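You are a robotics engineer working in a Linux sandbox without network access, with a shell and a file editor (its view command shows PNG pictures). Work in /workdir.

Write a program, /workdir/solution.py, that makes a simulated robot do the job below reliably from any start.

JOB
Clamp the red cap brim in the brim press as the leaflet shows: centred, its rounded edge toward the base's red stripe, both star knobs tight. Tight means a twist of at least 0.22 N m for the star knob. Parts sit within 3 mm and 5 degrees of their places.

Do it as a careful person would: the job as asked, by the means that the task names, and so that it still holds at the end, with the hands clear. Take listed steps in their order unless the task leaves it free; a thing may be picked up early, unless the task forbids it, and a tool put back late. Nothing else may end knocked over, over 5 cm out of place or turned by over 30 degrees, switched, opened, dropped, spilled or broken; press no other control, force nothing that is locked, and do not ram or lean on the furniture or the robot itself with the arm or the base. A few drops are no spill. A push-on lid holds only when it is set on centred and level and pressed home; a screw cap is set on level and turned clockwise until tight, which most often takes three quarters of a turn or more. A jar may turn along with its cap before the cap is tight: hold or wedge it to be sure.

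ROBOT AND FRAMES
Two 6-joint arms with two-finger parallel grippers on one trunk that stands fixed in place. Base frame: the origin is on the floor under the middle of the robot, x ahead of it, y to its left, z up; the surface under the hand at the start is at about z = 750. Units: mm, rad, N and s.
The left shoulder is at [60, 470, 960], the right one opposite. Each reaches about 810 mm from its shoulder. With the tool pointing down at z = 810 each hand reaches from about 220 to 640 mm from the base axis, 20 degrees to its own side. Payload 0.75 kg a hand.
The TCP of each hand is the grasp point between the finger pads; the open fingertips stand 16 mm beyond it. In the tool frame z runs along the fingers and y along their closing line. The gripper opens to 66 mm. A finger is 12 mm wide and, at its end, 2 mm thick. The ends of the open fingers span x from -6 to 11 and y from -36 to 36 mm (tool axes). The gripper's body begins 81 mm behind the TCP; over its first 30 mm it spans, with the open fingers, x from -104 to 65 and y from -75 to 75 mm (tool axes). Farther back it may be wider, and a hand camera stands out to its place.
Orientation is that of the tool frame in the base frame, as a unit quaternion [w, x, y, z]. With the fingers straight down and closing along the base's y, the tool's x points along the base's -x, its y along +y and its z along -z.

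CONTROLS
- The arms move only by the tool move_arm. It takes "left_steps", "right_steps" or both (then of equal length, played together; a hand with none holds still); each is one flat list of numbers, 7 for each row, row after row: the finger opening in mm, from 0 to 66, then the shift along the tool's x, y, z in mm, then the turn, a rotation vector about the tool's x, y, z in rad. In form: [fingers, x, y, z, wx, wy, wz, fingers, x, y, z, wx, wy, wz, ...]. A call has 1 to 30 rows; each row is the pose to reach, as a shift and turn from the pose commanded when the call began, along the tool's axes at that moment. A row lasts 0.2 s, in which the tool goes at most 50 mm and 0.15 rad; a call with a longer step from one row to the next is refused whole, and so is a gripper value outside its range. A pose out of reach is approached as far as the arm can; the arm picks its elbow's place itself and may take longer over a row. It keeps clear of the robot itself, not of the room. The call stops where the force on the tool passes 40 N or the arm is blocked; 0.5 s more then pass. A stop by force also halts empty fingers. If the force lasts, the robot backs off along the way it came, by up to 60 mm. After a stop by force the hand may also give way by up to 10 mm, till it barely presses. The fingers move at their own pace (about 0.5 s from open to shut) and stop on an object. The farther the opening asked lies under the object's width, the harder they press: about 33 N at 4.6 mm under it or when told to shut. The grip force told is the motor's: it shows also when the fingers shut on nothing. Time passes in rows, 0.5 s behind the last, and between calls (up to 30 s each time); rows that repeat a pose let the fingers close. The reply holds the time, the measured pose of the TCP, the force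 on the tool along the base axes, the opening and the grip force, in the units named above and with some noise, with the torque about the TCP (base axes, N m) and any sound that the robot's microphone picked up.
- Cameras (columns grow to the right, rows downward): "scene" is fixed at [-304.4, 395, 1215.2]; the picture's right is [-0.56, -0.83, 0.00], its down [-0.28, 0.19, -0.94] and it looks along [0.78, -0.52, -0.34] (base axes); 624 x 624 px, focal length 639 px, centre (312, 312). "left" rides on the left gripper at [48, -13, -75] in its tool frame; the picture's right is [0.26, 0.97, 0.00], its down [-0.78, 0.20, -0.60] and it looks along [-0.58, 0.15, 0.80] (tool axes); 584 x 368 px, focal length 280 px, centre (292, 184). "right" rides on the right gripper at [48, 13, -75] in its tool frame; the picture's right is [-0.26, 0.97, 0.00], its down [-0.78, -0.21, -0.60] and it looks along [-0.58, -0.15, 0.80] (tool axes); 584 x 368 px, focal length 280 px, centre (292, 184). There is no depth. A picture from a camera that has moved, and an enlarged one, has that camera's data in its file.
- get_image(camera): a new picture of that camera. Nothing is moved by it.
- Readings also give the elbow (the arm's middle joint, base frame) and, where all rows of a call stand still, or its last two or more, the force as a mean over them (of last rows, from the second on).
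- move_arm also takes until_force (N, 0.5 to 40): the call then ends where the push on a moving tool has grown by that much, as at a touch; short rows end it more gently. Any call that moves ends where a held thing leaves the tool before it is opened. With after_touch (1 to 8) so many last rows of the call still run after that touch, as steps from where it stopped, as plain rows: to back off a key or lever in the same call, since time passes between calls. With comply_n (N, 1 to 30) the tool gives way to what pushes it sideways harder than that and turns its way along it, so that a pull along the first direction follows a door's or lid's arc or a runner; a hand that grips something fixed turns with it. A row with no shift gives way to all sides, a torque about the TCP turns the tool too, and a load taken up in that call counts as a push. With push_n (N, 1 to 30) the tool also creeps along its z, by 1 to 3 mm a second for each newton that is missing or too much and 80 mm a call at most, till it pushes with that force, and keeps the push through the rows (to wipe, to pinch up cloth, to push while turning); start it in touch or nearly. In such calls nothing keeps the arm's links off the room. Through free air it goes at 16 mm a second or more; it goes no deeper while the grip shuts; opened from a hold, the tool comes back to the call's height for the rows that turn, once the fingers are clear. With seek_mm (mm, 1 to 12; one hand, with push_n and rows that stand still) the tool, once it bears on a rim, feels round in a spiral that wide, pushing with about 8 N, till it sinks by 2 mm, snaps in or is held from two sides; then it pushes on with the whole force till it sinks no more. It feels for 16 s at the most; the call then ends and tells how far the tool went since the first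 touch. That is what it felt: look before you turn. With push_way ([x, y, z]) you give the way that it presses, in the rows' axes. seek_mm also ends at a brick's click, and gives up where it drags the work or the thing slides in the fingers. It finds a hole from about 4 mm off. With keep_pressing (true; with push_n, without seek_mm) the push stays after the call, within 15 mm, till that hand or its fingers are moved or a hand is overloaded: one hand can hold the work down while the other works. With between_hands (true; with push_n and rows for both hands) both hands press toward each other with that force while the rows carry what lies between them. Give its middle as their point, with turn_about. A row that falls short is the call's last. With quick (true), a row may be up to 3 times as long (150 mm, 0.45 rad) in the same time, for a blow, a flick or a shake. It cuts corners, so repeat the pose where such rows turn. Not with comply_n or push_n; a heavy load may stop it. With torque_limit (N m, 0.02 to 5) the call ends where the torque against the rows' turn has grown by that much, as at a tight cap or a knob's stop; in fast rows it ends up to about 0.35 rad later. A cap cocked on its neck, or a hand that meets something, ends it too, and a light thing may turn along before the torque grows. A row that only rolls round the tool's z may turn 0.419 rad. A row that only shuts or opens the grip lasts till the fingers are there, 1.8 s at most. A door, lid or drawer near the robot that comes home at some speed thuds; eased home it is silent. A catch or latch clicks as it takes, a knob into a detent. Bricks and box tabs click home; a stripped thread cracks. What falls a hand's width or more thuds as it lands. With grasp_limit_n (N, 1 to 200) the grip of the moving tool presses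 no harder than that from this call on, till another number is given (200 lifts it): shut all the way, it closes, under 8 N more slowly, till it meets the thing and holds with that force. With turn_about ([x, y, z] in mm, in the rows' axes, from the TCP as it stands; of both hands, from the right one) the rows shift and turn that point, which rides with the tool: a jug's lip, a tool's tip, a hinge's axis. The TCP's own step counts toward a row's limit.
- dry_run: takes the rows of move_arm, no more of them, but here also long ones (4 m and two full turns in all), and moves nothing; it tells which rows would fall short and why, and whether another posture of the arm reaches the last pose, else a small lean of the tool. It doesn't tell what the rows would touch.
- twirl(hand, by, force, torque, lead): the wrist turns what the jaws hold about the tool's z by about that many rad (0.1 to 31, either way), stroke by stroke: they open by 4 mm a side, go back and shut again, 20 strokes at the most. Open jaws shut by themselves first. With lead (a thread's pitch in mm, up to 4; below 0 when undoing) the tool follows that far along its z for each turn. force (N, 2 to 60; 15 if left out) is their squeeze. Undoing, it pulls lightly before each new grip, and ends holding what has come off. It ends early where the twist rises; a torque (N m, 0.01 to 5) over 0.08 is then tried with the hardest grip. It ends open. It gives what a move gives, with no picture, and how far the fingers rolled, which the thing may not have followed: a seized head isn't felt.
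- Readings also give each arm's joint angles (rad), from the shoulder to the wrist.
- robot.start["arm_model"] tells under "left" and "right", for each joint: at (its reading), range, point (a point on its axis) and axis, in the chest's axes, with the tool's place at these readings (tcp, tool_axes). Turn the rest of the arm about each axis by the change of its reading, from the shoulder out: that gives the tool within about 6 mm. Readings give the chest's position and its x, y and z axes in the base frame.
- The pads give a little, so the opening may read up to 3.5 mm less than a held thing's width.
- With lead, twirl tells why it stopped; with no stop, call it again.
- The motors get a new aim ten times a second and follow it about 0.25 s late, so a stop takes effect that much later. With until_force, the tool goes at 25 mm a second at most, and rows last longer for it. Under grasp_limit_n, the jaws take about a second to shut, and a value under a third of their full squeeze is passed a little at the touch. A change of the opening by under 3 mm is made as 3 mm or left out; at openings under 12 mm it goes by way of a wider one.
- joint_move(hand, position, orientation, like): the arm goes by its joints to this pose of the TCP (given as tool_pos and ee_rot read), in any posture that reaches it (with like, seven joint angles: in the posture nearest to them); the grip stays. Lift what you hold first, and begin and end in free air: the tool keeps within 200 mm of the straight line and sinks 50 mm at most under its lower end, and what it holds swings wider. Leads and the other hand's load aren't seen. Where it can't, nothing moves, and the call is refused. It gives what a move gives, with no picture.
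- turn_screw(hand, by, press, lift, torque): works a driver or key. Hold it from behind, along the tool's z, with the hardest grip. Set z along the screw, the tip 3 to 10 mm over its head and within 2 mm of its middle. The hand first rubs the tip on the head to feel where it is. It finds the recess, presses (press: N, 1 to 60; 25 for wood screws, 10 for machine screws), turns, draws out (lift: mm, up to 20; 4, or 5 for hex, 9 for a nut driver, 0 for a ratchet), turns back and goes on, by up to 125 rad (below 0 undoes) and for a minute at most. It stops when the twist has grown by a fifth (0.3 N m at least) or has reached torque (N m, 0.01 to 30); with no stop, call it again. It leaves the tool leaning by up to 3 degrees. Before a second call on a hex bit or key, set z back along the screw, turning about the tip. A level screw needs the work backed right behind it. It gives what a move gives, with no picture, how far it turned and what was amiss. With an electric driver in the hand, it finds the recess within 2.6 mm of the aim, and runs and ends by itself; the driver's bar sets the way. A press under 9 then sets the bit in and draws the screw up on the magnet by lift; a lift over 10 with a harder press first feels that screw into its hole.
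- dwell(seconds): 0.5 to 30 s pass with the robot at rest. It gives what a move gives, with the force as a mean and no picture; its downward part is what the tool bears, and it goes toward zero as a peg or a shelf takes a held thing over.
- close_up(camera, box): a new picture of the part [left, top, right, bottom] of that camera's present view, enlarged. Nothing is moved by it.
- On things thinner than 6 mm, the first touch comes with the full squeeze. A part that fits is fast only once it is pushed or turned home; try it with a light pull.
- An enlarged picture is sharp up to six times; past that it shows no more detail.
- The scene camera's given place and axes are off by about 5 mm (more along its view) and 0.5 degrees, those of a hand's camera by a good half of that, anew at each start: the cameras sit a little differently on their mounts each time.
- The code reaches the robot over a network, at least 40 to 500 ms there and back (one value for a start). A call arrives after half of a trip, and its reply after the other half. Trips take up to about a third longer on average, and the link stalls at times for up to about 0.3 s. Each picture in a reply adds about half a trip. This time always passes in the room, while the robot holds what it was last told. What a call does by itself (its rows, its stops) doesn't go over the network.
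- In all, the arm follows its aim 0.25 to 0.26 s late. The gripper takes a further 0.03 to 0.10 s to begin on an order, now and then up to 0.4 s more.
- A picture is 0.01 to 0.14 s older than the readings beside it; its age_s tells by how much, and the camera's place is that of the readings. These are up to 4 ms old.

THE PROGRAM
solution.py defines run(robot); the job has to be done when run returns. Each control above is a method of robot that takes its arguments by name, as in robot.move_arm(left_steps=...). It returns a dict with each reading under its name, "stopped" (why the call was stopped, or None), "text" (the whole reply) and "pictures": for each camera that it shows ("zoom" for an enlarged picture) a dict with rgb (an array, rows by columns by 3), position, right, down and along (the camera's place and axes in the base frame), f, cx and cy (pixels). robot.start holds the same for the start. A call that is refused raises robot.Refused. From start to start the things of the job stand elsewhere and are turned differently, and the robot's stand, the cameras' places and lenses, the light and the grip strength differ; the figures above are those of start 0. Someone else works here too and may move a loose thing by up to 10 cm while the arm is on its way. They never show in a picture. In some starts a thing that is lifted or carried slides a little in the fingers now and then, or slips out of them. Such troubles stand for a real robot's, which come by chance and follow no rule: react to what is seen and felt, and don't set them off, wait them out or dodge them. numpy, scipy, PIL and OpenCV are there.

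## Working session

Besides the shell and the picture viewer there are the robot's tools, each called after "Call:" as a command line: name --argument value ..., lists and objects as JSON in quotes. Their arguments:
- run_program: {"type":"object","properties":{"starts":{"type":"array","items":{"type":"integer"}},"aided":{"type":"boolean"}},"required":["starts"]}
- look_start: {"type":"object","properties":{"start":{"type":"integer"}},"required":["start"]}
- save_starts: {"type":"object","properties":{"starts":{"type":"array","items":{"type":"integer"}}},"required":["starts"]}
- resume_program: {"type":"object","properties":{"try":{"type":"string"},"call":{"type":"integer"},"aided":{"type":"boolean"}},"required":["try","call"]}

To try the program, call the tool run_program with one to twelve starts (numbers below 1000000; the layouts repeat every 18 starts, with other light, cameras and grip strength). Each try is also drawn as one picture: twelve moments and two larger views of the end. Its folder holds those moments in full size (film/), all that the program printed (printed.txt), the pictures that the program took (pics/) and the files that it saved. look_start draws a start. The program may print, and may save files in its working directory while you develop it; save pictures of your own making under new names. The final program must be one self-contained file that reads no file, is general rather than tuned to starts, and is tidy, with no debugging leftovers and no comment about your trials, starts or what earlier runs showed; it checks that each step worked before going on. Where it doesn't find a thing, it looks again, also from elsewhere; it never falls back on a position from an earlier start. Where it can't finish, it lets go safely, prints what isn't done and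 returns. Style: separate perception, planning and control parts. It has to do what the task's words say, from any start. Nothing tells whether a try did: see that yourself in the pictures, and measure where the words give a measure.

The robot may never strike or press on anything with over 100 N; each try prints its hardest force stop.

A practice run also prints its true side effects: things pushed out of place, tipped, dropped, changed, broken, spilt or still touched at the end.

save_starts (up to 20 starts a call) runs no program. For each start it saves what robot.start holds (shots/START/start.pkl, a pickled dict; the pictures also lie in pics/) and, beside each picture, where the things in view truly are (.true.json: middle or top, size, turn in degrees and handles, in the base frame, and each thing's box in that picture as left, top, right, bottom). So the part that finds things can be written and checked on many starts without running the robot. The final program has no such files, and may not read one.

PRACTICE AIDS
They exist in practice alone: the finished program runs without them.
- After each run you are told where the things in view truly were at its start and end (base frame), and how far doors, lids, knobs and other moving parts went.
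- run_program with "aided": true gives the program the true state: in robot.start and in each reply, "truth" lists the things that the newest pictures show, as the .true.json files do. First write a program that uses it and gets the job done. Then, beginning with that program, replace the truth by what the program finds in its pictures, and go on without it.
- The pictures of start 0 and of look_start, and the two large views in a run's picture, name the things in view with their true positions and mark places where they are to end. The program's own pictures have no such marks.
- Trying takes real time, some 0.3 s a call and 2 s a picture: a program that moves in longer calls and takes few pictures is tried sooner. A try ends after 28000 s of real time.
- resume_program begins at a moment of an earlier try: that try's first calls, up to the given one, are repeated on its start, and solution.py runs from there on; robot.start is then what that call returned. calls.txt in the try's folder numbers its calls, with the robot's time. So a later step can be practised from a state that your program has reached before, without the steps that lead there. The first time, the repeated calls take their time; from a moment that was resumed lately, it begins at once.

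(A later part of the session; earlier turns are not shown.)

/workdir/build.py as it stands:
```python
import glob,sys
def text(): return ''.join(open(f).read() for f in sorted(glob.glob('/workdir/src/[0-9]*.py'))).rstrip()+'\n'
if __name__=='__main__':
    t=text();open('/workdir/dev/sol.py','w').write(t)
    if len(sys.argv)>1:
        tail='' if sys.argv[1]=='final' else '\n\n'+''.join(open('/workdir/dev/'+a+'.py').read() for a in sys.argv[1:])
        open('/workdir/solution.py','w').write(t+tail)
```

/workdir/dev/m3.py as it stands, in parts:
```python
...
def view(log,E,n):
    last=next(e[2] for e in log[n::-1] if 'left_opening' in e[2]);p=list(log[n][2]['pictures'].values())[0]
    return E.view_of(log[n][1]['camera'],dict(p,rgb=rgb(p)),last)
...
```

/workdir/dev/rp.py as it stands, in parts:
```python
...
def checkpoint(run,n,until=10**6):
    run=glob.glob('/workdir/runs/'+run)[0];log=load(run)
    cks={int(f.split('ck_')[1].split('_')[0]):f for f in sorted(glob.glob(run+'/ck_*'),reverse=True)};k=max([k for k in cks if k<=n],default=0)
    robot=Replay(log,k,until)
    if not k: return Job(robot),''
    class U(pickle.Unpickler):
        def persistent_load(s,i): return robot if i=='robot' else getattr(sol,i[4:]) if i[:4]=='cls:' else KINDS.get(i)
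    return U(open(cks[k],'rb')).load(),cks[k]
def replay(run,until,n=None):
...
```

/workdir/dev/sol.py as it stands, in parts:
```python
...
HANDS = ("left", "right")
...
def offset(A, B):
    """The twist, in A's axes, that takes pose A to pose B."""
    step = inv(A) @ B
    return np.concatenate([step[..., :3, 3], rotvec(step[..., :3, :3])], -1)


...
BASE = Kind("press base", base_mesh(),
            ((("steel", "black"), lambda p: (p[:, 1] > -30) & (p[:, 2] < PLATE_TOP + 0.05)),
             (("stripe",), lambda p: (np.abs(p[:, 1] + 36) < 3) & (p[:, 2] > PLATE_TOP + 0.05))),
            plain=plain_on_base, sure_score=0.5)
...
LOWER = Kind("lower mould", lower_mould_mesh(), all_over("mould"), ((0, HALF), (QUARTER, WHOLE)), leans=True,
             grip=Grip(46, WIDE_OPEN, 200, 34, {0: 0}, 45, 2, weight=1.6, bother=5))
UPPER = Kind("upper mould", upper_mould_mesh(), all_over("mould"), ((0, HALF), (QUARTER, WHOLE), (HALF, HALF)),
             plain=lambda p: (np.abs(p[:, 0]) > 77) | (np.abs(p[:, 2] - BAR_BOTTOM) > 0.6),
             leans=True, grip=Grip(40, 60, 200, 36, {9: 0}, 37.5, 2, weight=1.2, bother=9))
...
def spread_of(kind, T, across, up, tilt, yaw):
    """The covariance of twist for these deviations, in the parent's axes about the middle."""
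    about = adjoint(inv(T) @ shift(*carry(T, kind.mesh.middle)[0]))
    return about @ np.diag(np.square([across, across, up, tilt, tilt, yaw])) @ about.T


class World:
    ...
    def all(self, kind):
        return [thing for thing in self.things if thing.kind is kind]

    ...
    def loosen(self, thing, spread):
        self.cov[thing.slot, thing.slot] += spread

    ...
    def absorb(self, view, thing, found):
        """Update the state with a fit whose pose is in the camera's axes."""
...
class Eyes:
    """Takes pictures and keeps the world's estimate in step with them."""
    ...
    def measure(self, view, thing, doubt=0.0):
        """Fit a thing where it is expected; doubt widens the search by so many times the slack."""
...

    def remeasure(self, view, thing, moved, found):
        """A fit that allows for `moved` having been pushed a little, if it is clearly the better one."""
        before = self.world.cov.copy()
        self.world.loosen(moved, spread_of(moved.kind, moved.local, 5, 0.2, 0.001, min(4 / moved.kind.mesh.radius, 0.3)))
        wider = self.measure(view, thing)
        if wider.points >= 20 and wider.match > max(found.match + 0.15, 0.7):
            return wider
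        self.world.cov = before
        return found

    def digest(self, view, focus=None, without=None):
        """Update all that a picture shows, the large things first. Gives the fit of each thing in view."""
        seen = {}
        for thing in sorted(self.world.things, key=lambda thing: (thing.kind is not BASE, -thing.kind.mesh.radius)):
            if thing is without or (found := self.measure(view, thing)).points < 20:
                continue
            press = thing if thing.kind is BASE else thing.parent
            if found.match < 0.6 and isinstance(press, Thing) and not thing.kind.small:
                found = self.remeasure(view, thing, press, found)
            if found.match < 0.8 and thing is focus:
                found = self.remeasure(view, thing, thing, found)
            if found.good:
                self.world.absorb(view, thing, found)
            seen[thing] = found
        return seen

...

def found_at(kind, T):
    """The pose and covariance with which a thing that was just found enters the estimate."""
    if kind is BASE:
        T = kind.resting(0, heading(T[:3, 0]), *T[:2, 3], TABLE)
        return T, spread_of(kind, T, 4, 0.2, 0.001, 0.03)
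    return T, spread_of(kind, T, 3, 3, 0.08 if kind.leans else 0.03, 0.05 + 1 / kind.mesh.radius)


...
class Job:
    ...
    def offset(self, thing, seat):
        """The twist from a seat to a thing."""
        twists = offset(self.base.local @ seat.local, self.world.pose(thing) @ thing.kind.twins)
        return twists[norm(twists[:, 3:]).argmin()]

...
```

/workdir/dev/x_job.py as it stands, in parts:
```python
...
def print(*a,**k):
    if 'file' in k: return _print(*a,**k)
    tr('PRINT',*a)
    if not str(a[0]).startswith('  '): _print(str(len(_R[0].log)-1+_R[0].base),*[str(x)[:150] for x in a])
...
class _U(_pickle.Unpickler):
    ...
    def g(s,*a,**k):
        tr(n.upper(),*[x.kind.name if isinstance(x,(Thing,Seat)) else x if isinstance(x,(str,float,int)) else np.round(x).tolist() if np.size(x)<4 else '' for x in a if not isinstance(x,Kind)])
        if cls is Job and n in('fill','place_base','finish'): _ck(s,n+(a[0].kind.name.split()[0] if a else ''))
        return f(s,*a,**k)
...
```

```bash
cd /workdir/dev && export OMP_NUM_THREADS=1 && cat > b2.py <<'E'
from rp import *
import io,contextlib
_d=Eyes.digest
def digest(s,view,focus=None,without=None):
    w=s.world
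    for t in w.things:
        if t.kind in (BASE,LOWER,UPPER) and t is not without and (t.kind is BASE or t is focus or t.parent in HANDS):
            f=s.measure(view,t)
            if f.points<20: continue
            c=w.cov.copy();w.loosen(t,np.diag([25.,0,0,0,0,0]));g=s.measure(view,t);w.cov=c
            d=offset(f.pose,g.pose)[0]
            OUT.append((view.n,t.kind.name[:5],f.points,round(f.match,2),round(g.match,2),round(d,1)))
    return _d(s,view,focus,without)
Eyes.digest=digest
for run in sys.argv[1:]:
    OUT=[]
    cks=sorted(int(f.split('ck_')[1].split('_')[0]) for f in glob.glob('/workdir/runs/'+run+'/ck_*fill*'))
    for a,b in list(zip(cks,cks[1:]))[:7]:
        with contextlib.redirect_stdout(io.StringIO()): replay(run,b+1,a)
    print(run,len(OUT))
    for o in OUT:
        if abs(o[5])>1.5 and o[4]>o[3]+.02: print('  ',*o)
    sys.stdout.flush()
E
(python b2.py 025_start77 025_start78 025_start79 024_start67 024_start68 > b2a.txt 2>&1 &  python b2.py 025_start80 025_start81 025_start82 024_start71 024_start72 > b2b.txt 2>&1; wait); cat b2a.txt b2b.txt
```

```text
025_start77 107
   117 press 59 0.9 0.98 3.7
   122 press 84 0.62 0.88 7.4
   124 press 50 0.84 0.94 4.1
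   130 press 76 0.7 0.97 6.5
   132 press 81 0.69 0.88 7.0
   136 press 82 0.68 0.86 6.7
   139 press 203 0.78 0.93 5.6
   141 press 175 0.64 0.78 2.4
   143 press 355 0.78 0.9 3.6
   145 press 344 0.75 0.85 3.7
   147 press 262 0.65 0.91 3.9
   149 press 204 0.75 0.88 5.2
   151 press 196 0.77 0.87 5.0
   155 press 44 0.89 0.95 3.1
   157 press 52 0.87 1.0 3.4
   176 press 208 0.79 0.83 -1.8
   234 press 41 0.56 0.59 -2.0
   262 press 20 0.9 0.95 4.2
   289 press 28 0.36 0.63 -1.6
025_start78 44
   84 press 38 0.89 0.92 1.8
   188 press 26 0.42 0.56 -3.1
025_start80 61
   184 press 51 0.57 0.67 -3.1
   190 press 102 0.15 0.56 -3.6
025_start81 75
   149 upper 235 0.87 0.92 1.8
025_start82 50
   166 press 112 0.61 0.73 2.3
   231 upper 222 0.78 0.96 5.2
024_start71 44
024_start72 57
```

```bash
cd /workdir && python - <<'E'
import sys; sys.path.insert(0,'/workdir/dev'); from ed import *
cut('40','    def remeasure(','    def digest(','''    def remeasure(self, view, thing, moved, found, spread, enough):
        """A fit that allows for `moved` lying off by this covariance, if it matches well enough."""
        before = self.world.cov.copy()
        self.world.loosen(moved, spread)
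        wider = self.measure(view, thing)
        if wider.points >= 20 and wider.match > enough:
            return wider
        self.world.cov = before
        return found

    def refit(self, view, thing, found, in_focus):
        """A better fit than a poor one, if the thing or the press was pushed, or a long thing is off lengthwise."""
        press = thing if thing.kind is BASE else thing.parent
        if found.match < 0.6 and isinstance(press, Thing) and not thing.kind.small:
            found = self.remeasure(view, thing, press, found, pushed(press), max(found.match + 0.15, 0.7))
        if found.match < 0.8 and in_focus:
            found = self.remeasure(view, thing, thing, found, pushed(thing), max(found.match + 0.15, 0.7))
        if found.match < 0.92 and found.points >= 40 and thing.kind in (BASE, LOWER, UPPER):
            lengthwise = np.diag(np.square([5.0, 0, 0, 0, 0, 0]))
            found = self.remeasure(view, thing, thing, found, lengthwise, max(found.match + 0.07, 0.8))
        return found

''')
sub('40','''            press = thing if thing.kind is BASE else thing.parent
            if found.match < 0.6 and isinstance(press, Thing) and not thing.kind.small:
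                found = self.remeasure(view, thing, press, found)
            if found.match < 0.8 and thing is focus:
                found = self.remeasure(view, thing, thing, found)
            if found.good:
                self.world.absorb(view, thing, found)
            seen[thing] = found
''','''            seen[thing] = self.refit(view, thing, found, thing is focus)
            if seen[thing].good:
                self.world.absorb(view, thing, seen[thing])
''')
sub('40','''def found_at(kind, T):''','''def pushed(thing):
    """The covariance of twist of a thing that may have been pushed a little over the table."""
    return spread_of(thing.kind, thing.local, 5, 0.2, 0.001, min(4 / thing.kind.mesh.radius, 0.3))


def found_at(kind, T):''')
E
grep -n "remeasure" src/*; awk -F'[][ ]' '$2>=125 && $2<=186' runs/025_start81/trace.txt | cut -c1-200
```

```text
src/40_eyes.py:70:    def remeasure(self, view, thing, moved, found, spread, enough):
src/40_eyes.py:84:            found = self.remeasure(view, thing, press, found, pushed(press), max(found.match + 0.15, 0.7))
src/40_eyes.py:86:            found = self.remeasure(view, thing, thing, found, pushed(thing), max(found.match + 0.15, 0.7))
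src/40_eyes.py:89:            found = self.remeasure(view, thing, thing, found, lengthwise, max(found.match + 0.07, 0.8))
[125 282s] see right 125 pres81 B98 lowe100 brim95 slee97
[126 285s]   at right [250.9  40.6 815.4] miss [-0.   0.3  0.4] tilt 0 F [0.6, 0.9, 2.5] op 18.2
[126 285s] LET_GO sleeve sleeve
[128 288s]   at right [249.8  39.3 859.4] miss [ 0.  -1.2  1.1] tilt 0 F [0.0, 0.3, -4.0] op 36.2
[129 288s] see right 129 pres90 B99 lowe100 brim93 slee95
[129 288s] PRINT    miss sleeve [-0.6 -0.4  1.4] [ 0.  -0.1 -0.1]
[129 288s] CHECK_BRIM 1.3
[129 288s] PRINT    miss brim [-0.4 -0.2  0.4] [ 0.3 -1.   0.1]
[130 291s]   at right [309.5   7.3 920. ] miss [-0.3 -1.1  0.2] tilt 0 F [5.7, 11.2, 0.0] op 66.0
[132 296s]   at right [380.5  69.  919.3] miss [ 0.5  0.8 -0.6] tilt 29 F [-1.3, -1.6, 1.4] op 66.0
[133 296s] see right 131 pres86 leaf92 B100 B87 lowe71 brim97 slee96 slee92
[133 296s] see right 133 pres61 B96 B60 lowe74 brim71 brim79 slee100
[133 296s] PRINT    miss brim [-0.4 -0.3 -0.2] [ 0.2 -1.   0. ]
[133 296s] FILL upper mould
[133 296s] PRINT    miss upper mould [ 214.1 -192.4  -34.7] [ 0.5  3.3 30.5]
[133 296s] TAKE right upper mould 
[134 302s]   at right [ 436.8 -297.8  890. ] miss [-0.2  1.5  1. ] tilt 4 F [6.7, 3.7, -0.8] op 60.0
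[135 302s] see right 135 B98 uppe78 uppe79
[136 305s]   at right [ 434.4 -298.5  838.6] miss [-0.1 -0.7 -0.8] tilt 3 F [1.6, 0.0, 2.2] op 60.0
[137 305s] see right 137 B100 uppe90
[138 307s]   at right [ 433.4 -297.3  798. ] miss [ 0.4 -0.5 -1.1] tilt 3 F [0.4, 0.0, 2.0] op 60.0
[140 311s]   at right [ 431.7 -295.7  847.4] miss [-1.3  1.5 -0.1] tilt 4 F [-0.3, -0.6, -6.2] op 39.4
[141 311s] see right 141 B100 uppe99
[141 311s] SET_DOWN upper mould upper mould
[142 315s]   at right [347.  -21.1 884.7] miss [-2.4 -0.2  1.6] tilt 1 F [0.5, 0.0, 1.2] op 39.4
[143 315s] see right 143 leaf100 B95 uppe87 brim92
[144 318s]   at right [349.7 -19.4 857.2] miss [0.1 1.5 8.2] tilt 1 F [-0.2, 0.1, 11.3] op 39.4
[145 319s]   at right [350.3 -20.  881.6] miss [ 0.6 -0.5 -1.3] tilt 1 F [-0.1, 2.2, -5.9] op 39.4
[146 319s] see right 146 leaf100 B95 uppe90 brim100
[147 322s]   at right [350.3 -18.4 856.7] miss [0.9 0.8 7.8] tilt 1 F [-0.5, -1.8, 10.4] op 39.4
[148 324s]   at right [349.4 -19.2 881.3] miss [-0.9 -0.7 -1.6] tilt 1 F [0.4, 0.6, -4.6] op 39.4
[149 324s] see right 149 pres100 leaf100 B95 uppe86 brim31 brim57
[150 327s]   at right [349.3 -19.8 856.6] miss [0.3 1.7 7.8] tilt 1 F [1.1, 2.1, 11.6] op 39.4
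[151 328s]   at right [349.1 -20.5 881.5] miss [-0.2 -0.7 -1.2] tilt 1 F [1.1, 1.0, -6.6] op 39.4
[152 328s] see right 152 leaf100 B94 uppe94 brim100
[153 332s]   at right [350.2 -19.6 856.5] miss [0.8 0.5 8.4] tilt 1 F [-5.3, -8.7, 7.7] op 39.4
[154 333s]   at right [349.7 -20.2 881.2] miss [-0.5 -0.6 -0.9] tilt 1 F [0.5, 1.1, -5.1] op 39.4
[155 333s] see right 155 leaf100 B95 uppe92
[156 336s]   at right [346.2 -18.  856.6] miss [0.8 0.9 8.4] tilt 1 F [1.6, 0.7, 11.4] op 39.4
[157 338s]   at right [346.4 -18.1 881.6] miss [ 0.2 -0.1 -0.6] tilt 1 F [0.8, 1.3, -4.9] op 39.4
[158 338s] see right 158 leaf100 B95 uppe92
[159 341s]   at right [350.5 -20.7 851.4] miss [1.5 0.9 3.2] tilt 1 F [0.2, 1.2, 3.3] op 39.4
[160 341s] see right 160 leaf88 B96 uppe86 brim100
[161 343s]   at right [351.7 -20.1 844.2] miss [ 2.4  1.9 10.2] tilt 2 F [1.7, 2.2, 13.2] op 39.4
[162 344s]   at right [350.8 -20.5 879.9] miss [-0.9 -0.4 -2.2] tilt 2 F [0.2, 1.3, -5.9] op 39.4
[163 344s] see right 163 leaf72 B92 uppe92
[164 348s]   at right [349.8 -17.8 855.9] miss [1.  1.4 8.4] tilt 7 F [1.4, 1.7, 12.3] op 39.4
[165 349s]   at right [349.1 -19.2 880. ] miss [-0.7 -1.4 -1.5] tilt 7 F [0.8, 0.8, -5.8] op 39.4
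[166 349s] see right 166 pres100 B96 uppe93
[167 353s]   at right [347.9 -20.2 856. ] miss [1.3 0.7 8.5] tilt 6 F [2.2, 1.1, 13.5] op 39.4
[168 354s]   at right [347.7 -20.6 880.4] miss [-0.3 -0.4 -1.1] tilt 6 F [1.4, 3.0, -5.2] op 39.4
[169 354s] see right 169 B96 uppe89 brim100
[170 357s]   at right [353.  -20.8 851.2] miss [1.3 0.7 3.8] tilt 5 F [0.3, 1.0, 4.1] op 39.4
[171 357s] see right 171 B95 uppe90 brim100
[172 359s]   at right [352.8 -19.6 844.2] miss [ 0.4  2.2 11. ] tilt 8 F [1.9, 3.0, 13.7] op 39.4
[173 361s]   at right [352.2 -20.5 879.2] miss [-0.7 -0.8 -2. ] tilt 8 F [1.2, 1.6, -5.7] op 39.4
[174 361s] see right 174 pres100 B94 uppe97 brim70
[175 364s]   at right [348.  -17.6 855.6] miss [0.3 1.  8.8] tilt 13 F [1.5, -0.3, 10.9] op 39.4
[176 366s]   at right [347.6 -17.8 880.5] miss [-0.4 -0.1 -0.3] tilt 13 F [0.5, 1.2, -5.4] op 39.4
[177 366s] see right 177 pres100 B98 uppe94 brim81 star96
[178 369s]   at right [351.1 -23.1 849.1] miss [0.7 0.4 2.4] tilt 13 F [0.9, 1.7, 1.9] op 39.4
[179 369s] see right 179 B94 uppe89 brim100
[180 371s]   at right [351.6 -22.9 834.6] miss [1.1 0.4 2. ] tilt 12 F [-2.2, -3.0, 1.0] op 39.4
[180 371s] LET_GO upper mould upper mould
[182 374s]   at right [349.9 -23.3 877.9] miss [-1.7 -0.3 -1.6] tilt 12 F [0.7, 0.7, -4.2] op 56.4
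[183 374s] see right 183 pres96 leaf100 B99 uppe95 brim94 star89 star100
[183 374s] PRINT    miss upper mould [-0.3 -0.3  1. ] [ 0.4  0.9 -0.2]
[183 374s] CHECK_BRIM 1.3
[183 374s] PRINT    miss brim [-0.4 -0.3 -0. ] [ 0.2 -1.2  0. ]
[184 378s]   at right [379.3  68.3 918.8] miss [-1.  -0.5 -0.9] tilt 28 F [-5.0, -8.3, -0.1] op 66.0
[186 383s]   at right [311.2   9.2 922.9] miss [1.1 0.1 2.9] tilt 0 F [3.4, 5.8, -1.5] op 66.0
```

```bash
cd /workdir && python dev/tru.py 025_start81 "press base,upper mould,sleeve" 133 186 | cut -c1-200; cat dev/tru.py; tail -3 dev/b2a.txt
```

```text
133 press[352, -19, 796] y-32 t0 upper[432, -296, 776] y178 t3 stop [257, 40, 791] y66 t0 stop [446, -79, 791] y-8 t0
139 press[352, -19, 796] y-32 t0 upper[432, -297, 776] y179 t3 stop [257, 40, 791] y66 t0 stop [446, -79, 791] y-8 t0
140 press[352, -19, 796] y-32 t0 upper[430, -295, 826] y179 t4 stop [257, 40, 791] y66 t0 stop [446, -79, 791] y-8 t0
142 press[352, -19, 796] y-32 t0 upper[348, -18, 862] y148 t1 stop [257, 40, 791] y66 t0 stop [446, -79, 791] y-8 t0
144 press[352, -19, 796] y-32 t0 upper[351, -17, 835] y148 t0 stop [257, 40, 791] y66 t0 stop [446, -79, 791] y-8 t0
145 press[352, -19, 796] y-32 t0 upper[351, -17, 860] y148 t0 stop [257, 40, 791] y66 t0 stop [446, -79, 791] y-8 t0
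147 press[352, -19, 796] y-32 t0 upper[351, -16, 835] y148 t0 stop [257, 40, 791] y66 t0 stop [446, -79, 791] y-8 t0
148 press[352, -19, 796] y-32 t0 upper[350, -16, 860] y149 t0 stop [257, 40, 791] y66 t0 stop [446, -79, 791] y-8 t0
150 press[352, -19, 796] y-32 t0 upper[350, -17, 835] y148 t0 stop [257, 40, 791] y66 t0 stop [446, -79, 791] y-8 t0
151 press[352, -19, 796] y-32 t0 upper[350, -18, 860] y148 t0 stop [257, 40, 791] y66 t0 stop [446, -79, 791] y-8 t0
153 press[352, -19, 796] y-32 t0 upper[351, -17, 835] y148 t0 stop [257, 40, 791] y66 t0 stop [446, -79, 791] y-8 t0
154 press[352, -19, 796] y-32 t0 upper[351, -17, 860] y148 t0 stop [257, 40, 791] y66 t0 stop [446, -79, 791] y-8 t0
156 press[352, -19, 796] y-32 t0 upper[347, -15, 835] y148 t0 stop [257, 40, 791] y66 t0 stop [446, -79, 791] y-8 t0
157 press[352, -19, 796] y-32 t0 upper[348, -15, 860] y148 t0 stop [257, 40, 791] y66 t0 stop [446, -79, 791] y-8 t0
159 press[352, -19, 796] y-32 t0 upper[352, -18, 830] y149 t3 stop [257, 40, 791] y66 t0 stop [446, -79, 791] y-8 t0
161 press[352, -19, 796] y-32 t0 upper[354, -18, 823] y148 t6 stop [257, 41, 791] y66 t1 stop [446, -79, 791] y-8 t0
162 press[352, -19, 796] y-32 t0 upper[353, -18, 859] y148 t6 stop [257, 41, 791] y66 t0 stop [446, -79, 791] y-8 t0
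164 press[352, -19, 796] y-32 t0 upper[350, -15, 835] y148 t1 stop [257, 41, 791] y66 t0 stop [446, -79, 791] y-8 t0
165 press[352, -19, 796] y-32 t0 upper[349, -16, 859] y148 t1 stop [257, 41, 791] y66 t0 stop [446, -79, 791] y-8 t0
166 press[352, -19, 796] y-32 t0 upper[350, -16, 859] y148 t1 stop [257, 41, 791] y66 t0 stop [446, -79, 791] y-8 t0
167 press[352, -19, 796] y-32 t0 upper[349, -17, 835] y148 t1 stop [257, 41, 791] y66 t0 stop [446, -79, 791] y-8 t0
168 press[352, -19, 796] y-32 t0 upper[348, -17, 859] y148 t1 stop [257, 41, 791] y66 t0 stop [446, -79, 791] y-8 t0
170 press[352, -19, 796] y-32 t0 upper[354, -18, 830] y148 t3 stop [257, 41, 791] y66 t0 stop [446, -79, 791] y-8 t0
172 press[352, -19, 796] y-32 t0 upper[354, -18, 823] y149 t6 stop [257, 41, 791] y66 t0 stop [446, -79, 791] y-8 t0
173 press[352, -19, 796] y-32 t0 upper[354, -18, 858] y149 t6 stop [257, 41, 791] y66 t0 stop [446, -79, 791] y-8 t0
175 press[352, -19, 796] y-32 t0 upper[348, -14, 835] y148 t1 stop [257, 41, 791] y66 t0 stop [446, -79, 791] y-8 t0
176 press[352, -19, 796] y-32 t0 upper[347, -14, 860] y148 t1 stop [257, 41, 791] y66 t0 stop [446, -79, 791] y-8 t0
178 press[352, -19, 796] y-32 t0 upper[351, -19, 829] y148 t1 stop [257, 41, 791] y66 t0 stop [446, -79, 791] y-8 t0
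180 press[352, -19, 796] y-32 t0 upper[351, -20, 814] y148 t1 stop [257, 41, 791] y66 t0 stop [446, -79, 791] y-8 t0
181 press[352, -19, 796] y-32 t0 upper[351, -20, 810] y148 t0 stop [257, 41, 791] y66 t0 stop [446, -79, 791] y-8 t0
"""python tru.py RUN name from to : truth over time"""
import sys,glob,pickle
log=pickle.load(open(glob.glob('/workdir/runs/'+sys.argv[1])[0]+'/log.pkl','rb'));a,b=int(sys.argv[3]),int(sys.argv[4]);last=None
for i,e in enumerate(log[a:b+1],a):
    x=[(t['name'][:5],t['centre'],t.get('yaw'),t.get('tilt')) for t in e[2].get('truth',[]) if any(n in t['name'] for n in sys.argv[2].split(',')) and 'leaflet' not in t['name']]
    x=' '.join('%s%s y%s t%s'%(n,[round(v) for v in c],y if y is None else round(y),t if t is None else round(t)) for n,c,y,t in x)
    if x and x!=last: print(i,x);last=x
025_start78 44
   84 press 38 0.89 0.92 1.8
   188 press 26 0.42 0.56 -3.1
```

```bash
cd /workdir && python build.py log x_job && free -m && cd dev && export OMP_NUM_THREADS=1 && cat > b3.py <<'E'
from rp import *
job=replay('025_start77',118)
w,e=job.world,job.eyes;b=job.base
print(b.local[:3,3].round(1))
E
python b3.py
```

```text
               total        used        free      shared  buff/cache   available
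Mem:            3984         329        3708          13         142        3655
Swap:              0           0           0
   miss lower mould [ 187.  -259.2   -6.9] [ 0.1  0.2 13.1]
[351.  -22.2 750.4]
```

```bash
cd /workdir/dev && export OMP_NUM_THREADS=1 && cat > b3.py <<'E'
from rp import *
_r=Eyes.remeasure
def rm(s,v,t,m,f,sp,en):
    a=s.world.all(BASE)[0].local[:3,3].round(1)
    g=_r(s,v,t,m,f,sp,en);print(v.n,t.kind.name,f.points,round(f.match,2),round(g.match,2),round(en,2),a);return g
Eyes.remeasure=rm
job=replay('025_start77',144)
w,e=job.world,job.eyes;b=job.base
print(b.local[:3,3].round(1))
E
python b3.py
```

```text
   miss lower mould [ 187.  -259.2   -6.9] [ 0.1  0.2 13.1]
109 lower mould 262 0.87 0.87 0.94 [353.9 -24.1 750.3]
111 lower mould 373 0.71 0.89 0.86 [353.9 -24.2 750.3]
111 lower mould 372 0.89 0.89 0.96 [353.9 -24.2 750.3]
117 press base 59 0.9 0.98 0.97 [353.9 -24.2 750.3]
122 press base 75 0.88 0.88 0.95 [350.3 -21.8 750.5]
DIVERGED at 124 move_arm get_image
[349.4 -21.1 750.5]
```

Call:
run_program --starts '[73,74,83,84,87,88,94]' --aided true

```text
start 73: the program ran to its end; ended at 1388 s after 648 calls; force stops 0; side effects: none; picture: runs/026_start73/film.png
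truly, at the start (base frame, mm): press base middle [411.0, -74.0, 796.0], turned -178.0 degrees; lower mould middle [391.0, 305.0, 780.0], turned 178.0 degrees; cap brim middle [505.0, 201.0, 788.0], turned -92.0 degrees; upper mould middle [465.0, -345.0, 780.0], turned 0.0 degrees; stop sleeve middle [621.0, -249.0, 777.0], turned 126.0 degrees; washer middle [445.0, -225.0, 769.0], turned -90.0 degrees; stop sleeve middle [640.0, -197.0, 760.0], turned 79.0 degrees; washer middle [445.0, -280.0, 769.0], turned -90.0 degrees; star knob middle [561.0, -186.0, 763.0], turned -73.0 degrees; star knob middle [365.0, -280.0, 771.0], turned -90.0 degrees; clamp board middle [465.0, -285.0, 761.0], turned -90.0 degrees; brim board middle [445.0, 204.0, 777.0], turned -92.0 degrees; cap brush middle [559.0, -478.0, 766.0], turned -62.0 degrees
truly, at the end (base frame, mm): press base middle [398.0, -59.0, 796.0], turned 141.0 degrees; lower mould middle [398.0, -59.0, 789.0], turned 141.0 degrees; cap brim middle [396.0, -63.0, 798.0], turned 141.0 degrees; upper mould middle [398.0, -60.0, 810.0], turned -39.0 degrees; stop sleeve middle [311.0, 11.0, 791.0], turned -175.0 degrees; washer middle [485.0, -130.0, 833.0], turned -53.0 degrees; stop sleeve middle [493.0, -120.0, 791.0], turned -3.0 degrees; washer middle [311.0, 11.0, 833.0], turned -11.0 degrees; star knob middle [311.0, 12.0, 847.0], turned -129.0 degrees; star knob middle [484.0, -130.0, 847.0], turned -109.0 degrees; box lid middle [613.0, 458.0, 850.0], turned -88.0 degrees; clamp board middle [464.0, -285.0, 761.0], turned -90.0 degrees; baseball cap middle [644.0, 455.0, 824.0], its own corners [[515.0, 534.0, 788.0], [515.0, 391.0, 777.0], [723.0, 380.0, 810.0], [720.0, 516.0, 832.0]], 71% lying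 open; baseball cap middle [622.0, 464.0, 799.0], its own corners [[473.0, 530.0, 765.0], [483.0, 380.0, 763.0], [693.0, 388.0, 765.0], [750.0, 557.0, 812.0]], 68% lying open; baseball cap middle [619.0, 464.0, 796.0], its own corners [[483.0, 536.0, 756.0], [489.0, 382.0, 756.0], [697.0, 403.0, 764.0], [698.0, 539.0, 766.0]], 70% lying open; cap brush middle [559.0, -478.0, 766.0], turned -62.0 degrees
truly, parts that move: lint roller roll turns from 0 (shut) to 360 (open) degrees: 0 at the start, 0 to 0 on the way, 0 at the end
143 Trouble: the fingers came to rest 42 mm from their place at the sleeve.
158 Trouble: the press base is not where it should be.
232 Trouble: the sleeve is not seen in the fingers.
235 Trouble: the press base is not where it should be.
648 undone []

start 74: the program ran to its end; ended at 840 s after 400 calls; force stops 0; side effects: none; picture: runs/026_start74/film.png
truly, at the start (base frame, mm): press base middle [397.0, 67.0, 796.0], turned -19.0 degrees; lower mould middle [280.0, 342.0, 783.0], turned 96.0 degrees; cap brim middle [477.0, 322.0, 788.0], turned -79.0 degrees; upper mould middle [429.0, -222.0, 780.0], turned 3.0 degrees; stop sleeve middle [501.0, -128.0, 785.0], turned -119.0 degrees; washer middle [402.0, -103.0, 769.0], turned -87.0 degrees; stop sleeve middle [550.0, -163.0, 785.0], turned -174.0 degrees; washer middle [405.0, -158.0, 769.0], turned -87.0 degrees; star knob middle [347.0, -99.0, 771.0], turned 31.0 degrees; star knob middle [325.0, -162.0, 771.0], turned -87.0 degrees; clamp board middle [425.0, -162.0, 761.0], turned -87.0 degrees; brim board middle [418.0, 310.0, 777.0], turned -79.0 degrees; cap brush middle [509.0, -378.0, 766.0], turned -62.0 degrees
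truly, at the end (base frame, mm): press base middle [359.0, 14.0, 796.0], turned 27.0 degrees; lower mould middle [359.0, 14.0, 789.0], turned -153.0 degrees; cap brim middle [357.0, 18.0, 798.0], turned 27.0 degrees; upper mould middle [358.0, 14.0, 810.0], turned 27.0 degrees; stop sleeve middle [259.0, -37.0, 791.0], turned -59.0 degrees; washer middle [260.0, -36.0, 833.0], turned -87.0 degrees; stop sleeve middle [460.0, 64.0, 791.0], turned -178.0 degrees; washer middle [459.0, 64.0, 833.0], turned -18.0 degrees; star knob middle [259.0, -37.0, 853.0], turned 152.0 degrees; star knob middle [459.0, 65.0, 847.0], turned 167.0 degrees; clamp board middle [426.0, -162.0, 761.0], turned -87.0 degrees; brim board middle [418.0, 310.0, 777.0], turned -79.0 degrees; box lid middle [563.0, 558.0, 850.0], turned -88.0 degrees; baseball cap middle [594.0, 555.0, 824.0], its own corners [[465.0, 634.0, 788.0], [465.0, 491.0, 777.0], [673.0, 480.0, 810.0], [670.0, 616.0, 832.0]], 71% lying open; baseball cap middle [572.0, 564.0, 799.0], its own corners [[423.0, 630.0, 765.0], [433.0, 480.0, 763.0], [643.0, 488.0, 765.0], [700.0, 657.0, 812.0]], 68% lying open; brim press leaflet middle [719.0, 98.0, 883.0], turned -87.0 degrees
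truly, parts that move: lint roller roll turns from 0 (shut) to 360 (open) degrees: 0 at the start, 0 to 0 on the way, 0 at the end
67 Trouble: the left arm was stopped: stopped in row 1 (left hand): the held thing left the tool; the commanded pose is now the measured one.
82 Trouble: the left arm was stopped: stopped in row 8 (left hand): the held thing left the tool; the commanded pose is now the measured one.
100 Trouble: the left arm was stopped: stopped in row 11 (left hand): the held thing left the tool; the commanded pose is now the measured one.
393 Trouble: the star knob is not where it should be.
400 Trouble: the right arm finds no clear way.
400 Trouble: the right arm finds no clear way.
400 Trouble: the right arm finds no clear way.
400 Giving up: the star knob would not go to its place
400 undone ['star knob']

start 83: the program ran to its end; ended at 1111 s after 490 calls; force stops 0; side effects: none; picture: runs/026_start83/film.png
truly, at the start (base frame, mm): press base middle [477.0, 172.0, 796.0], turned 16.0 degrees; lower mould middle [318.0, 429.0, 779.0], turned -95.0 degrees; cap brim middle [530.0, 365.0, 788.0], turned -90.0 degrees; upper mould middle [465.0, -195.0, 780.0], turned 0.0 degrees; stop sleeve middle [588.0, -39.0, 777.0], turned 31.0 degrees; washer middle [445.0, -75.0, 769.0], turned -90.0 degrees; stop sleeve middle [623.0, -79.0, 777.0], turned -94.0 degrees; washer middle [445.0, -130.0, 769.0], turned -90.0 degrees; star knob middle [330.0, -75.0, 771.0], turned 38.0 degrees; star knob middle [253.0, -127.0, 763.0], turned 96.0 degrees; brim board middle [470.0, 365.0, 777.0], turned -90.0 degrees; clamp board middle [465.0, -135.0, 761.0], turned -90.0 degrees; box lid middle [613.0, 608.0, 850.0], turned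 -88.0 degrees; baseball cap middle [644.0, 604.0, 824.0], its own corners [[515.0, 684.0, 788.0], [515.0, 541.0, 777.0], [723.0, 530.0, 810.0], [720.0, 666.0, 832.0]], 71% lying open; baseball cap middle [622.0, 614.0, 799.0], its own corners [[473.0, 680.0, 765.0], [483.0, 530.0, 763.0], [693.0, 538.0, 765.0], [750.0, 707.0, 812.0]], 68% lying open; baseball cap middle [619.0, 614.0, 796.0], its own corners [[483.0, 686.0, 756.0], [489.0, 532.0, 756.0], [697.0, 553.0, 764.0], [698.0, 688.0, 766.0]], 70% lying open
truly, at the end (base frame, mm): press base middle [399.0, 91.0, 796.0], turned 39.0 degrees; lower mould middle [398.0, 91.0, 789.0], turned -141.0 degrees; cap brim middle [395.0, 94.0, 798.0], turned 39.0 degrees; upper mould middle [399.0, 91.0, 810.0], turned 39.0 degrees; stop sleeve middle [486.0, 161.0, 791.0], turned 102.0 degrees; washer middle [486.0, 161.0, 833.0], turned -35.0 degrees; stop sleeve middle [312.0, 21.0, 791.0], turned -20.0 degrees; washer middle [312.0, 20.0, 833.0], turned -21.0 degrees; star knob middle [486.0, 162.0, 847.0], turned 32.0 degrees; star knob middle [312.0, 20.0, 847.0], turned 76.0 degrees; brim board middle [470.0, 365.0, 777.0], turned -90.0 degrees; lint roller roll middle [572.0, -507.0, 776.0], turned to 0.0 degrees (shut 0.0, open 360.0); box lid middle [613.0, 608.0, 850.0], turned -88.0 degrees; cap brush middle [559.0, -328.0, 766.0], turned -62.0 degrees; lint roller middle [565.0, -558.0, 776.0], turned 82.0 degrees
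truly, parts that move: lint roller roll turns from 0 (shut) to 360 (open) degrees: 0 at the start, 0 to 0 on the way, 0 at the end
47 Trouble: the left arm was stopped: stopped in row 15 (left hand): the held thing left the tool; the commanded pose is now the measured one.
490 undone []

start 84: the program ran to its end; ended at 289 s after 117 calls; force stops 0; side effects: none; picture: runs/026_start84/film.png
truly, at the start (base frame, mm): press base middle [386.0, 123.0, 796.0], turned -169.0 degrees; lower mould middle [292.0, 339.0, 783.0], turned 61.0 degrees; cap brim middle [486.0, 315.0, 788.0], turned -91.0 degrees; upper mould middle [415.0, -245.0, 780.0], turned 0.0 degrees; stop sleeve middle [445.0, -133.0, 785.0], turned 157.0 degrees; washer middle [395.0, -125.0, 769.0], turned -90.0 degrees; stop sleeve middle [574.0, -182.0, 777.0], turned -124.0 degrees; washer middle [395.0, -180.0, 769.0], turned -90.0 degrees; star knob middle [541.0, -126.0, 771.0], turned 68.0 degrees; star knob middle [343.0, -87.0, 763.0], turned -48.0 degrees; brim board middle [426.0, 316.0, 777.0], turned -91.0 degrees; clamp board middle [415.0, -185.0, 761.0], turned -90.0 degrees; brim press leaflet middle [720.0, 95.0, 883.0], turned -97.0 degrees; cap brush middle [509.0, -378.0, 766.0], turned -62.0 degrees; box lid middle [563.0, 558.0, 850.0], turned -88.0 degrees
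truly, at the end (base frame, mm): press base middle [363.0, 29.0, 796.0], turned -151.0 degrees; lower mould middle [292.0, 339.0, 783.0], turned 61.0 degrees; cap brim middle [486.0, 315.0, 788.0], turned -91.0 degrees; upper mould middle [415.0, -245.0, 780.0], turned 0.0 degrees; stop sleeve middle [445.0, -133.0, 785.0], turned 157.0 degrees; washer middle [395.0, -125.0, 769.0], turned -90.0 degrees; stop sleeve middle [574.0, -182.0, 777.0], turned -124.0 degrees; washer middle [395.0, -180.0, 769.0], turned -90.0 degrees; star knob middle [541.0, -126.0, 771.0], turned 68.0 degrees; star knob middle [343.0, -87.0, 763.0], turned -48.0 degrees; box lid middle [563.0, 558.0, 850.0], turned -88.0 degrees; brim board middle [426.0, 316.0, 777.0], turned -91.0 degrees; baseball cap middle [594.0, 554.0, 824.0], its own corners [[465.0, 634.0, 788.0], [465.0, 491.0, 777.0], [673.0, 480.0, 810.0], [670.0, 616.0, 832.0]], 71% lying open; cap brush middle [509.0, -378.0, 766.0], turned -62.0 degrees; baseball cap middle [572.0, 564.0, 799.0], its own corners [[423.0, 630.0, 765.0], [433.0, 480.0, 763.0], [643.0, 488.0, 765.0], [700.0, 657.0, 812.0]], 68% lying open; lint roller roll middle [522.0, -557.0, 776.0], turned to 0.0 degrees (shut 0.0, open 360.0)
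truly, parts that move: lint roller roll turns from 0 (shut) to 360 (open) degrees: 0 at the start, 0 to 0 on the way, 0 at the end
63 Trouble: the left arm was stopped: stopped in row 6 (left hand): the held thing left the tool; the commanded pose is now the measured one.
95 Trouble: the fingers came to rest 10 mm from their place at the lower mould.
105 Trouble: the fingers came to rest 10 mm from their place at the lower mould.
115 Trouble: the fingers came to rest 10 mm from their place at the lower mould.
115 Giving up: the lower mould would not go to its place
117 undone ['lower mould', 'brim', 'sleeve', 'sleeve', 'upper mould', 'washer', 'washer', 'star knob', 'star knob']

start 87: the program ran to its end; ended at 440 s after 175 calls; force stops 0; side effects: none; picture: runs/026_start87/film.png
truly, at the start (base frame, mm): press base middle [397.0, 23.0, 796.0], turned -174.0 degrees; lower mould middle [265.0, 253.0, 783.0], turned 61.0 degrees; cap brim middle [413.0, 301.0, 788.0], turned -92.0 degrees; upper mould middle [217.0, -126.0, 776.0], turned 85.0 degrees; stop sleeve middle [513.0, -69.0, 760.0], turned 172.0 degrees; washer middle [345.0, -125.0, 769.0], turned -90.0 degrees; stop sleeve middle [397.0, -141.0, 785.0], turned -134.0 degrees; washer middle [345.0, -180.0, 769.0], turned -90.0 degrees; star knob middle [274.0, -161.0, 771.0], turned -162.0 degrees; star knob middle [353.0, -258.0, 771.0], turned -148.0 degrees; clamp board middle [365.0, -185.0, 761.0], turned -90.0 degrees; brim board middle [353.0, 304.0, 777.0], turned -92.0 degrees; cap brush middle [459.0, -378.0, 766.0], turned -62.0 degrees; brim press leaflet middle [683.0, 65.0, 883.0], turned -94.0 degrees; sponge middle [640.0, -435.0, 766.0]
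truly, at the end (base frame, mm): press base middle [315.0, 32.0, 796.0], turned 121.0 degrees; lower mould middle [316.0, 32.0, 789.0], turned 121.0 degrees; cap brim middle [311.0, 29.0, 798.0], turned 121.0 degrees; upper mould middle [215.0, -129.0, 776.0], turned 83.0 degrees; stop sleeve middle [373.0, -64.0, 791.0], turned 133.0 degrees; washer middle [341.0, -137.0, 769.0], turned -92.0 degrees; stop sleeve middle [258.0, 128.0, 791.0], turned -60.0 degrees; washer middle [339.0, -192.0, 769.0], turned -92.0 degrees; star knob middle [271.0, -168.0, 771.0], turned -164.0 degrees; star knob middle [347.0, -266.0, 771.0], turned -150.0 degrees; box lid middle [513.0, 558.0, 850.0], turned -88.0 degrees; brim board middle [353.0, 304.0, 777.0], turned -92.0 degrees; baseball cap middle [544.0, 555.0, 824.0], its own corners [[415.0, 634.0, 788.0], [415.0, 491.0, 777.0], [623.0, 480.0, 810.0], [620.0, 616.0, 832.0]], 71% lying open; cap brush middle [459.0, -378.0, 766.0], turned -62.0 degrees; baseball cap middle [522.0, 564.0, 799.0], its own corners [[373.0, 630.0, 765.0], [383.0, 480.0, 763.0], [593.0, 488.0, 765.0], [650.0, 657.0, 812.0]], 68% lying open; baseball cap middle [519.0, 564.0, 796.0], its own corners [[383.0, 636.0, 756.0], [389.0, 482.0, 756.0], [597.0, 503.0, 764.0], [598.0, 639.0, 766.0]], 70% lying open
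truly, parts that move: lint roller roll turns from 0 (shut) to 360 (open) degrees: 0 at the start, 0 to 0 on the way, 0 at the end
163 Trouble: no hand can bring the upper mould to its place.
168 Trouble: no hand can bring the upper mould to its place.
173 Trouble: no hand can bring the upper mould to its place.
173 Giving up: the upper mould would not go to its place
175 undone ['upper mould', 'washer', 'washer', 'star knob', 'star knob']

start 88: the program ran to its end; ended at 1064 s after 468 calls; force stops 0; side effects: none; picture: runs/026_start88/film.png
truly, at the start (base frame, mm): press base middle [453.0, 47.0, 796.0], turned 19.0 degrees; lower mould middle [327.0, 304.0, 783.0], turned -18.0 degrees; cap brim middle [493.0, 259.0, 788.0], turned -95.0 degrees; upper mould middle [427.0, -268.0, 780.0], turned -6.0 degrees; stop sleeve middle [293.0, -174.0, 785.0], turned -104.0 degrees; washer middle [419.0, -146.0, 769.0], turned -96.0 degrees; stop sleeve middle [527.0, -170.0, 785.0], turned 82.0 degrees; washer middle [414.0, -201.0, 769.0], turned -96.0 degrees; star knob middle [258.0, -165.0, 763.0], turned -43.0 degrees; star knob middle [482.0, -137.0, 771.0], turned -163.0 degrees; clamp board middle [433.0, -208.0, 761.0], turned -96.0 degrees; brim board middle [433.0, 264.0, 777.0], turned -95.0 degrees; brim press leaflet middle [730.0, -64.0, 883.0], turned -97.0 degrees; cap brush middle [509.0, -428.0, 766.0], turned -62.0 degrees
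truly, at the end (base frame, mm): press base middle [341.0, 25.0, 796.0], turned -57.0 degrees; lower mould middle [341.0, 25.0, 789.0], turned -57.0 degrees; cap brim middle [345.0, 27.0, 798.0], turned -57.0 degrees; upper mould middle [341.0, 24.0, 810.0], turned 123.0 degrees; stop sleeve middle [280.0, 118.0, 791.0], turned -41.0 degrees; washer middle [402.0, -69.0, 833.0], turned -26.0 degrees; stop sleeve middle [402.0, -69.0, 791.0], turned 132.0 degrees; washer middle [280.0, 118.0, 833.0], turned -27.0 degrees; star knob middle [280.0, 119.0, 847.0], turned -71.0 degrees; star knob middle [402.0, -69.0, 847.0], turned -141.0 degrees; box lid middle [563.0, 508.0, 850.0], turned -88.0 degrees; baseball cap middle [594.0, 505.0, 824.0], its own corners [[465.0, 584.0, 788.0], [465.0, 441.0, 777.0], [673.0, 430.0, 810.0], [670.0, 566.0, 832.0]], 71% lying open; cap brush middle [509.0, -428.0, 766.0], turned -62.0 degrees; brim board middle [433.0, 264.0, 777.0], turned -95.0 degrees; storage box middle [563.0, 508.0, 800.0], turned -88.0 degrees; lint roller roll middle [522.0, -607.0, 776.0], turned to 0.0 degrees (shut 0.0, open 360.0)
truly, parts that move: lint roller roll turns from 0 (shut) to 360 (open) degrees: 0 at the start, 0 to 0 on the way, 0 at the end
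340 Trouble: the press base is not where it should be.
468 undone []

start 94: the program ran to its end; ended at 884 s after 393 calls; force stops 0; side effects: none; picture: runs/026_start94/film.png
truly, at the start (base frame, mm): press base middle [349.0, 113.0, 796.0], turned -112.0 degrees; lower mould middle [259.0, 390.0, 783.0], turned -145.0 degrees; cap brim middle [430.0, 365.0, 788.0], turned -90.0 degrees; upper mould middle [365.0, -195.0, 780.0], turned 0.0 degrees; stop sleeve middle [295.0, -132.0, 785.0], turned 46.0 degrees; washer middle [345.0, -75.0, 769.0], turned -90.0 degrees; stop sleeve middle [521.0, -36.0, 777.0], turned -56.0 degrees; washer middle [345.0, -130.0, 769.0], turned -90.0 degrees; star knob middle [430.0, -95.0, 771.0], turned -176.0 degrees; star knob middle [209.0, -117.0, 763.0], turned 72.0 degrees; brim board middle [370.0, 365.0, 777.0], turned -90.0 degrees; clamp board middle [365.0, -135.0, 761.0], turned -90.0 degrees; brim press leaflet middle [699.0, 157.0, 883.0], turned -90.0 degrees; box lid middle [513.0, 608.0, 850.0], turned -88.0 degrees; baseball cap middle [544.0, 605.0, 824.0], its own corners [[415.0, 684.0, 788.0], [415.0, 541.0, 777.0], [623.0, 530.0, 810.0], [620.0, 666.0, 832.0]], 71% lying open
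truly, at the end (base frame, mm): press base middle [347.0, 112.0, 796.0], turned -111.0 degrees; lower mould middle [346.0, 112.0, 789.0], turned 69.0 degrees; cap brim middle [351.0, 110.0, 798.0], turned -111.0 degrees; upper mould middle [347.0, 113.0, 810.0], turned 69.0 degrees; stop sleeve middle [306.0, 9.0, 791.0], turned 69.0 degrees; washer middle [306.0, 8.0, 833.0], turned -66.0 degrees; stop sleeve middle [388.0, 217.0, 791.0], turned -92.0 degrees; washer middle [387.0, 217.0, 833.0], turned 24.0 degrees; star knob middle [306.0, 8.0, 847.0], turned 178.0 degrees; star knob middle [387.0, 217.0, 847.0], turned 44.0 degrees; brim board middle [370.0, 365.0, 777.0], turned -90.0 degrees; box lid middle [513.0, 608.0, 850.0], turned -88.0 degrees; lint roller roll middle [472.0, -507.0, 776.0], turned to 0.0 degrees (shut 0.0, open 360.0); cap brush middle [459.0, -328.0, 766.0], turned -62.0 degrees; lint roller middle [465.0, -558.0, 776.0], turned 82.0 degrees; baseball cap middle [544.0, 605.0, 824.0], its own corners [[415.0, 684.0, 788.0], [415.0, 541.0, 777.0], [623.0, 530.0, 810.0], [620.0, 666.0, 832.0]], 71% lying open
truly, parts that move: lint roller roll turns from 0 (shut) to 360 (open) degrees: 0 at the start, 0 to 0 on the way, 0 at the end; spray bottle trigger turns from 0 (shut) to 20 (open) degrees: -0 at the start, -0 to -0 on the way, -0 at the end
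393 undone []
```

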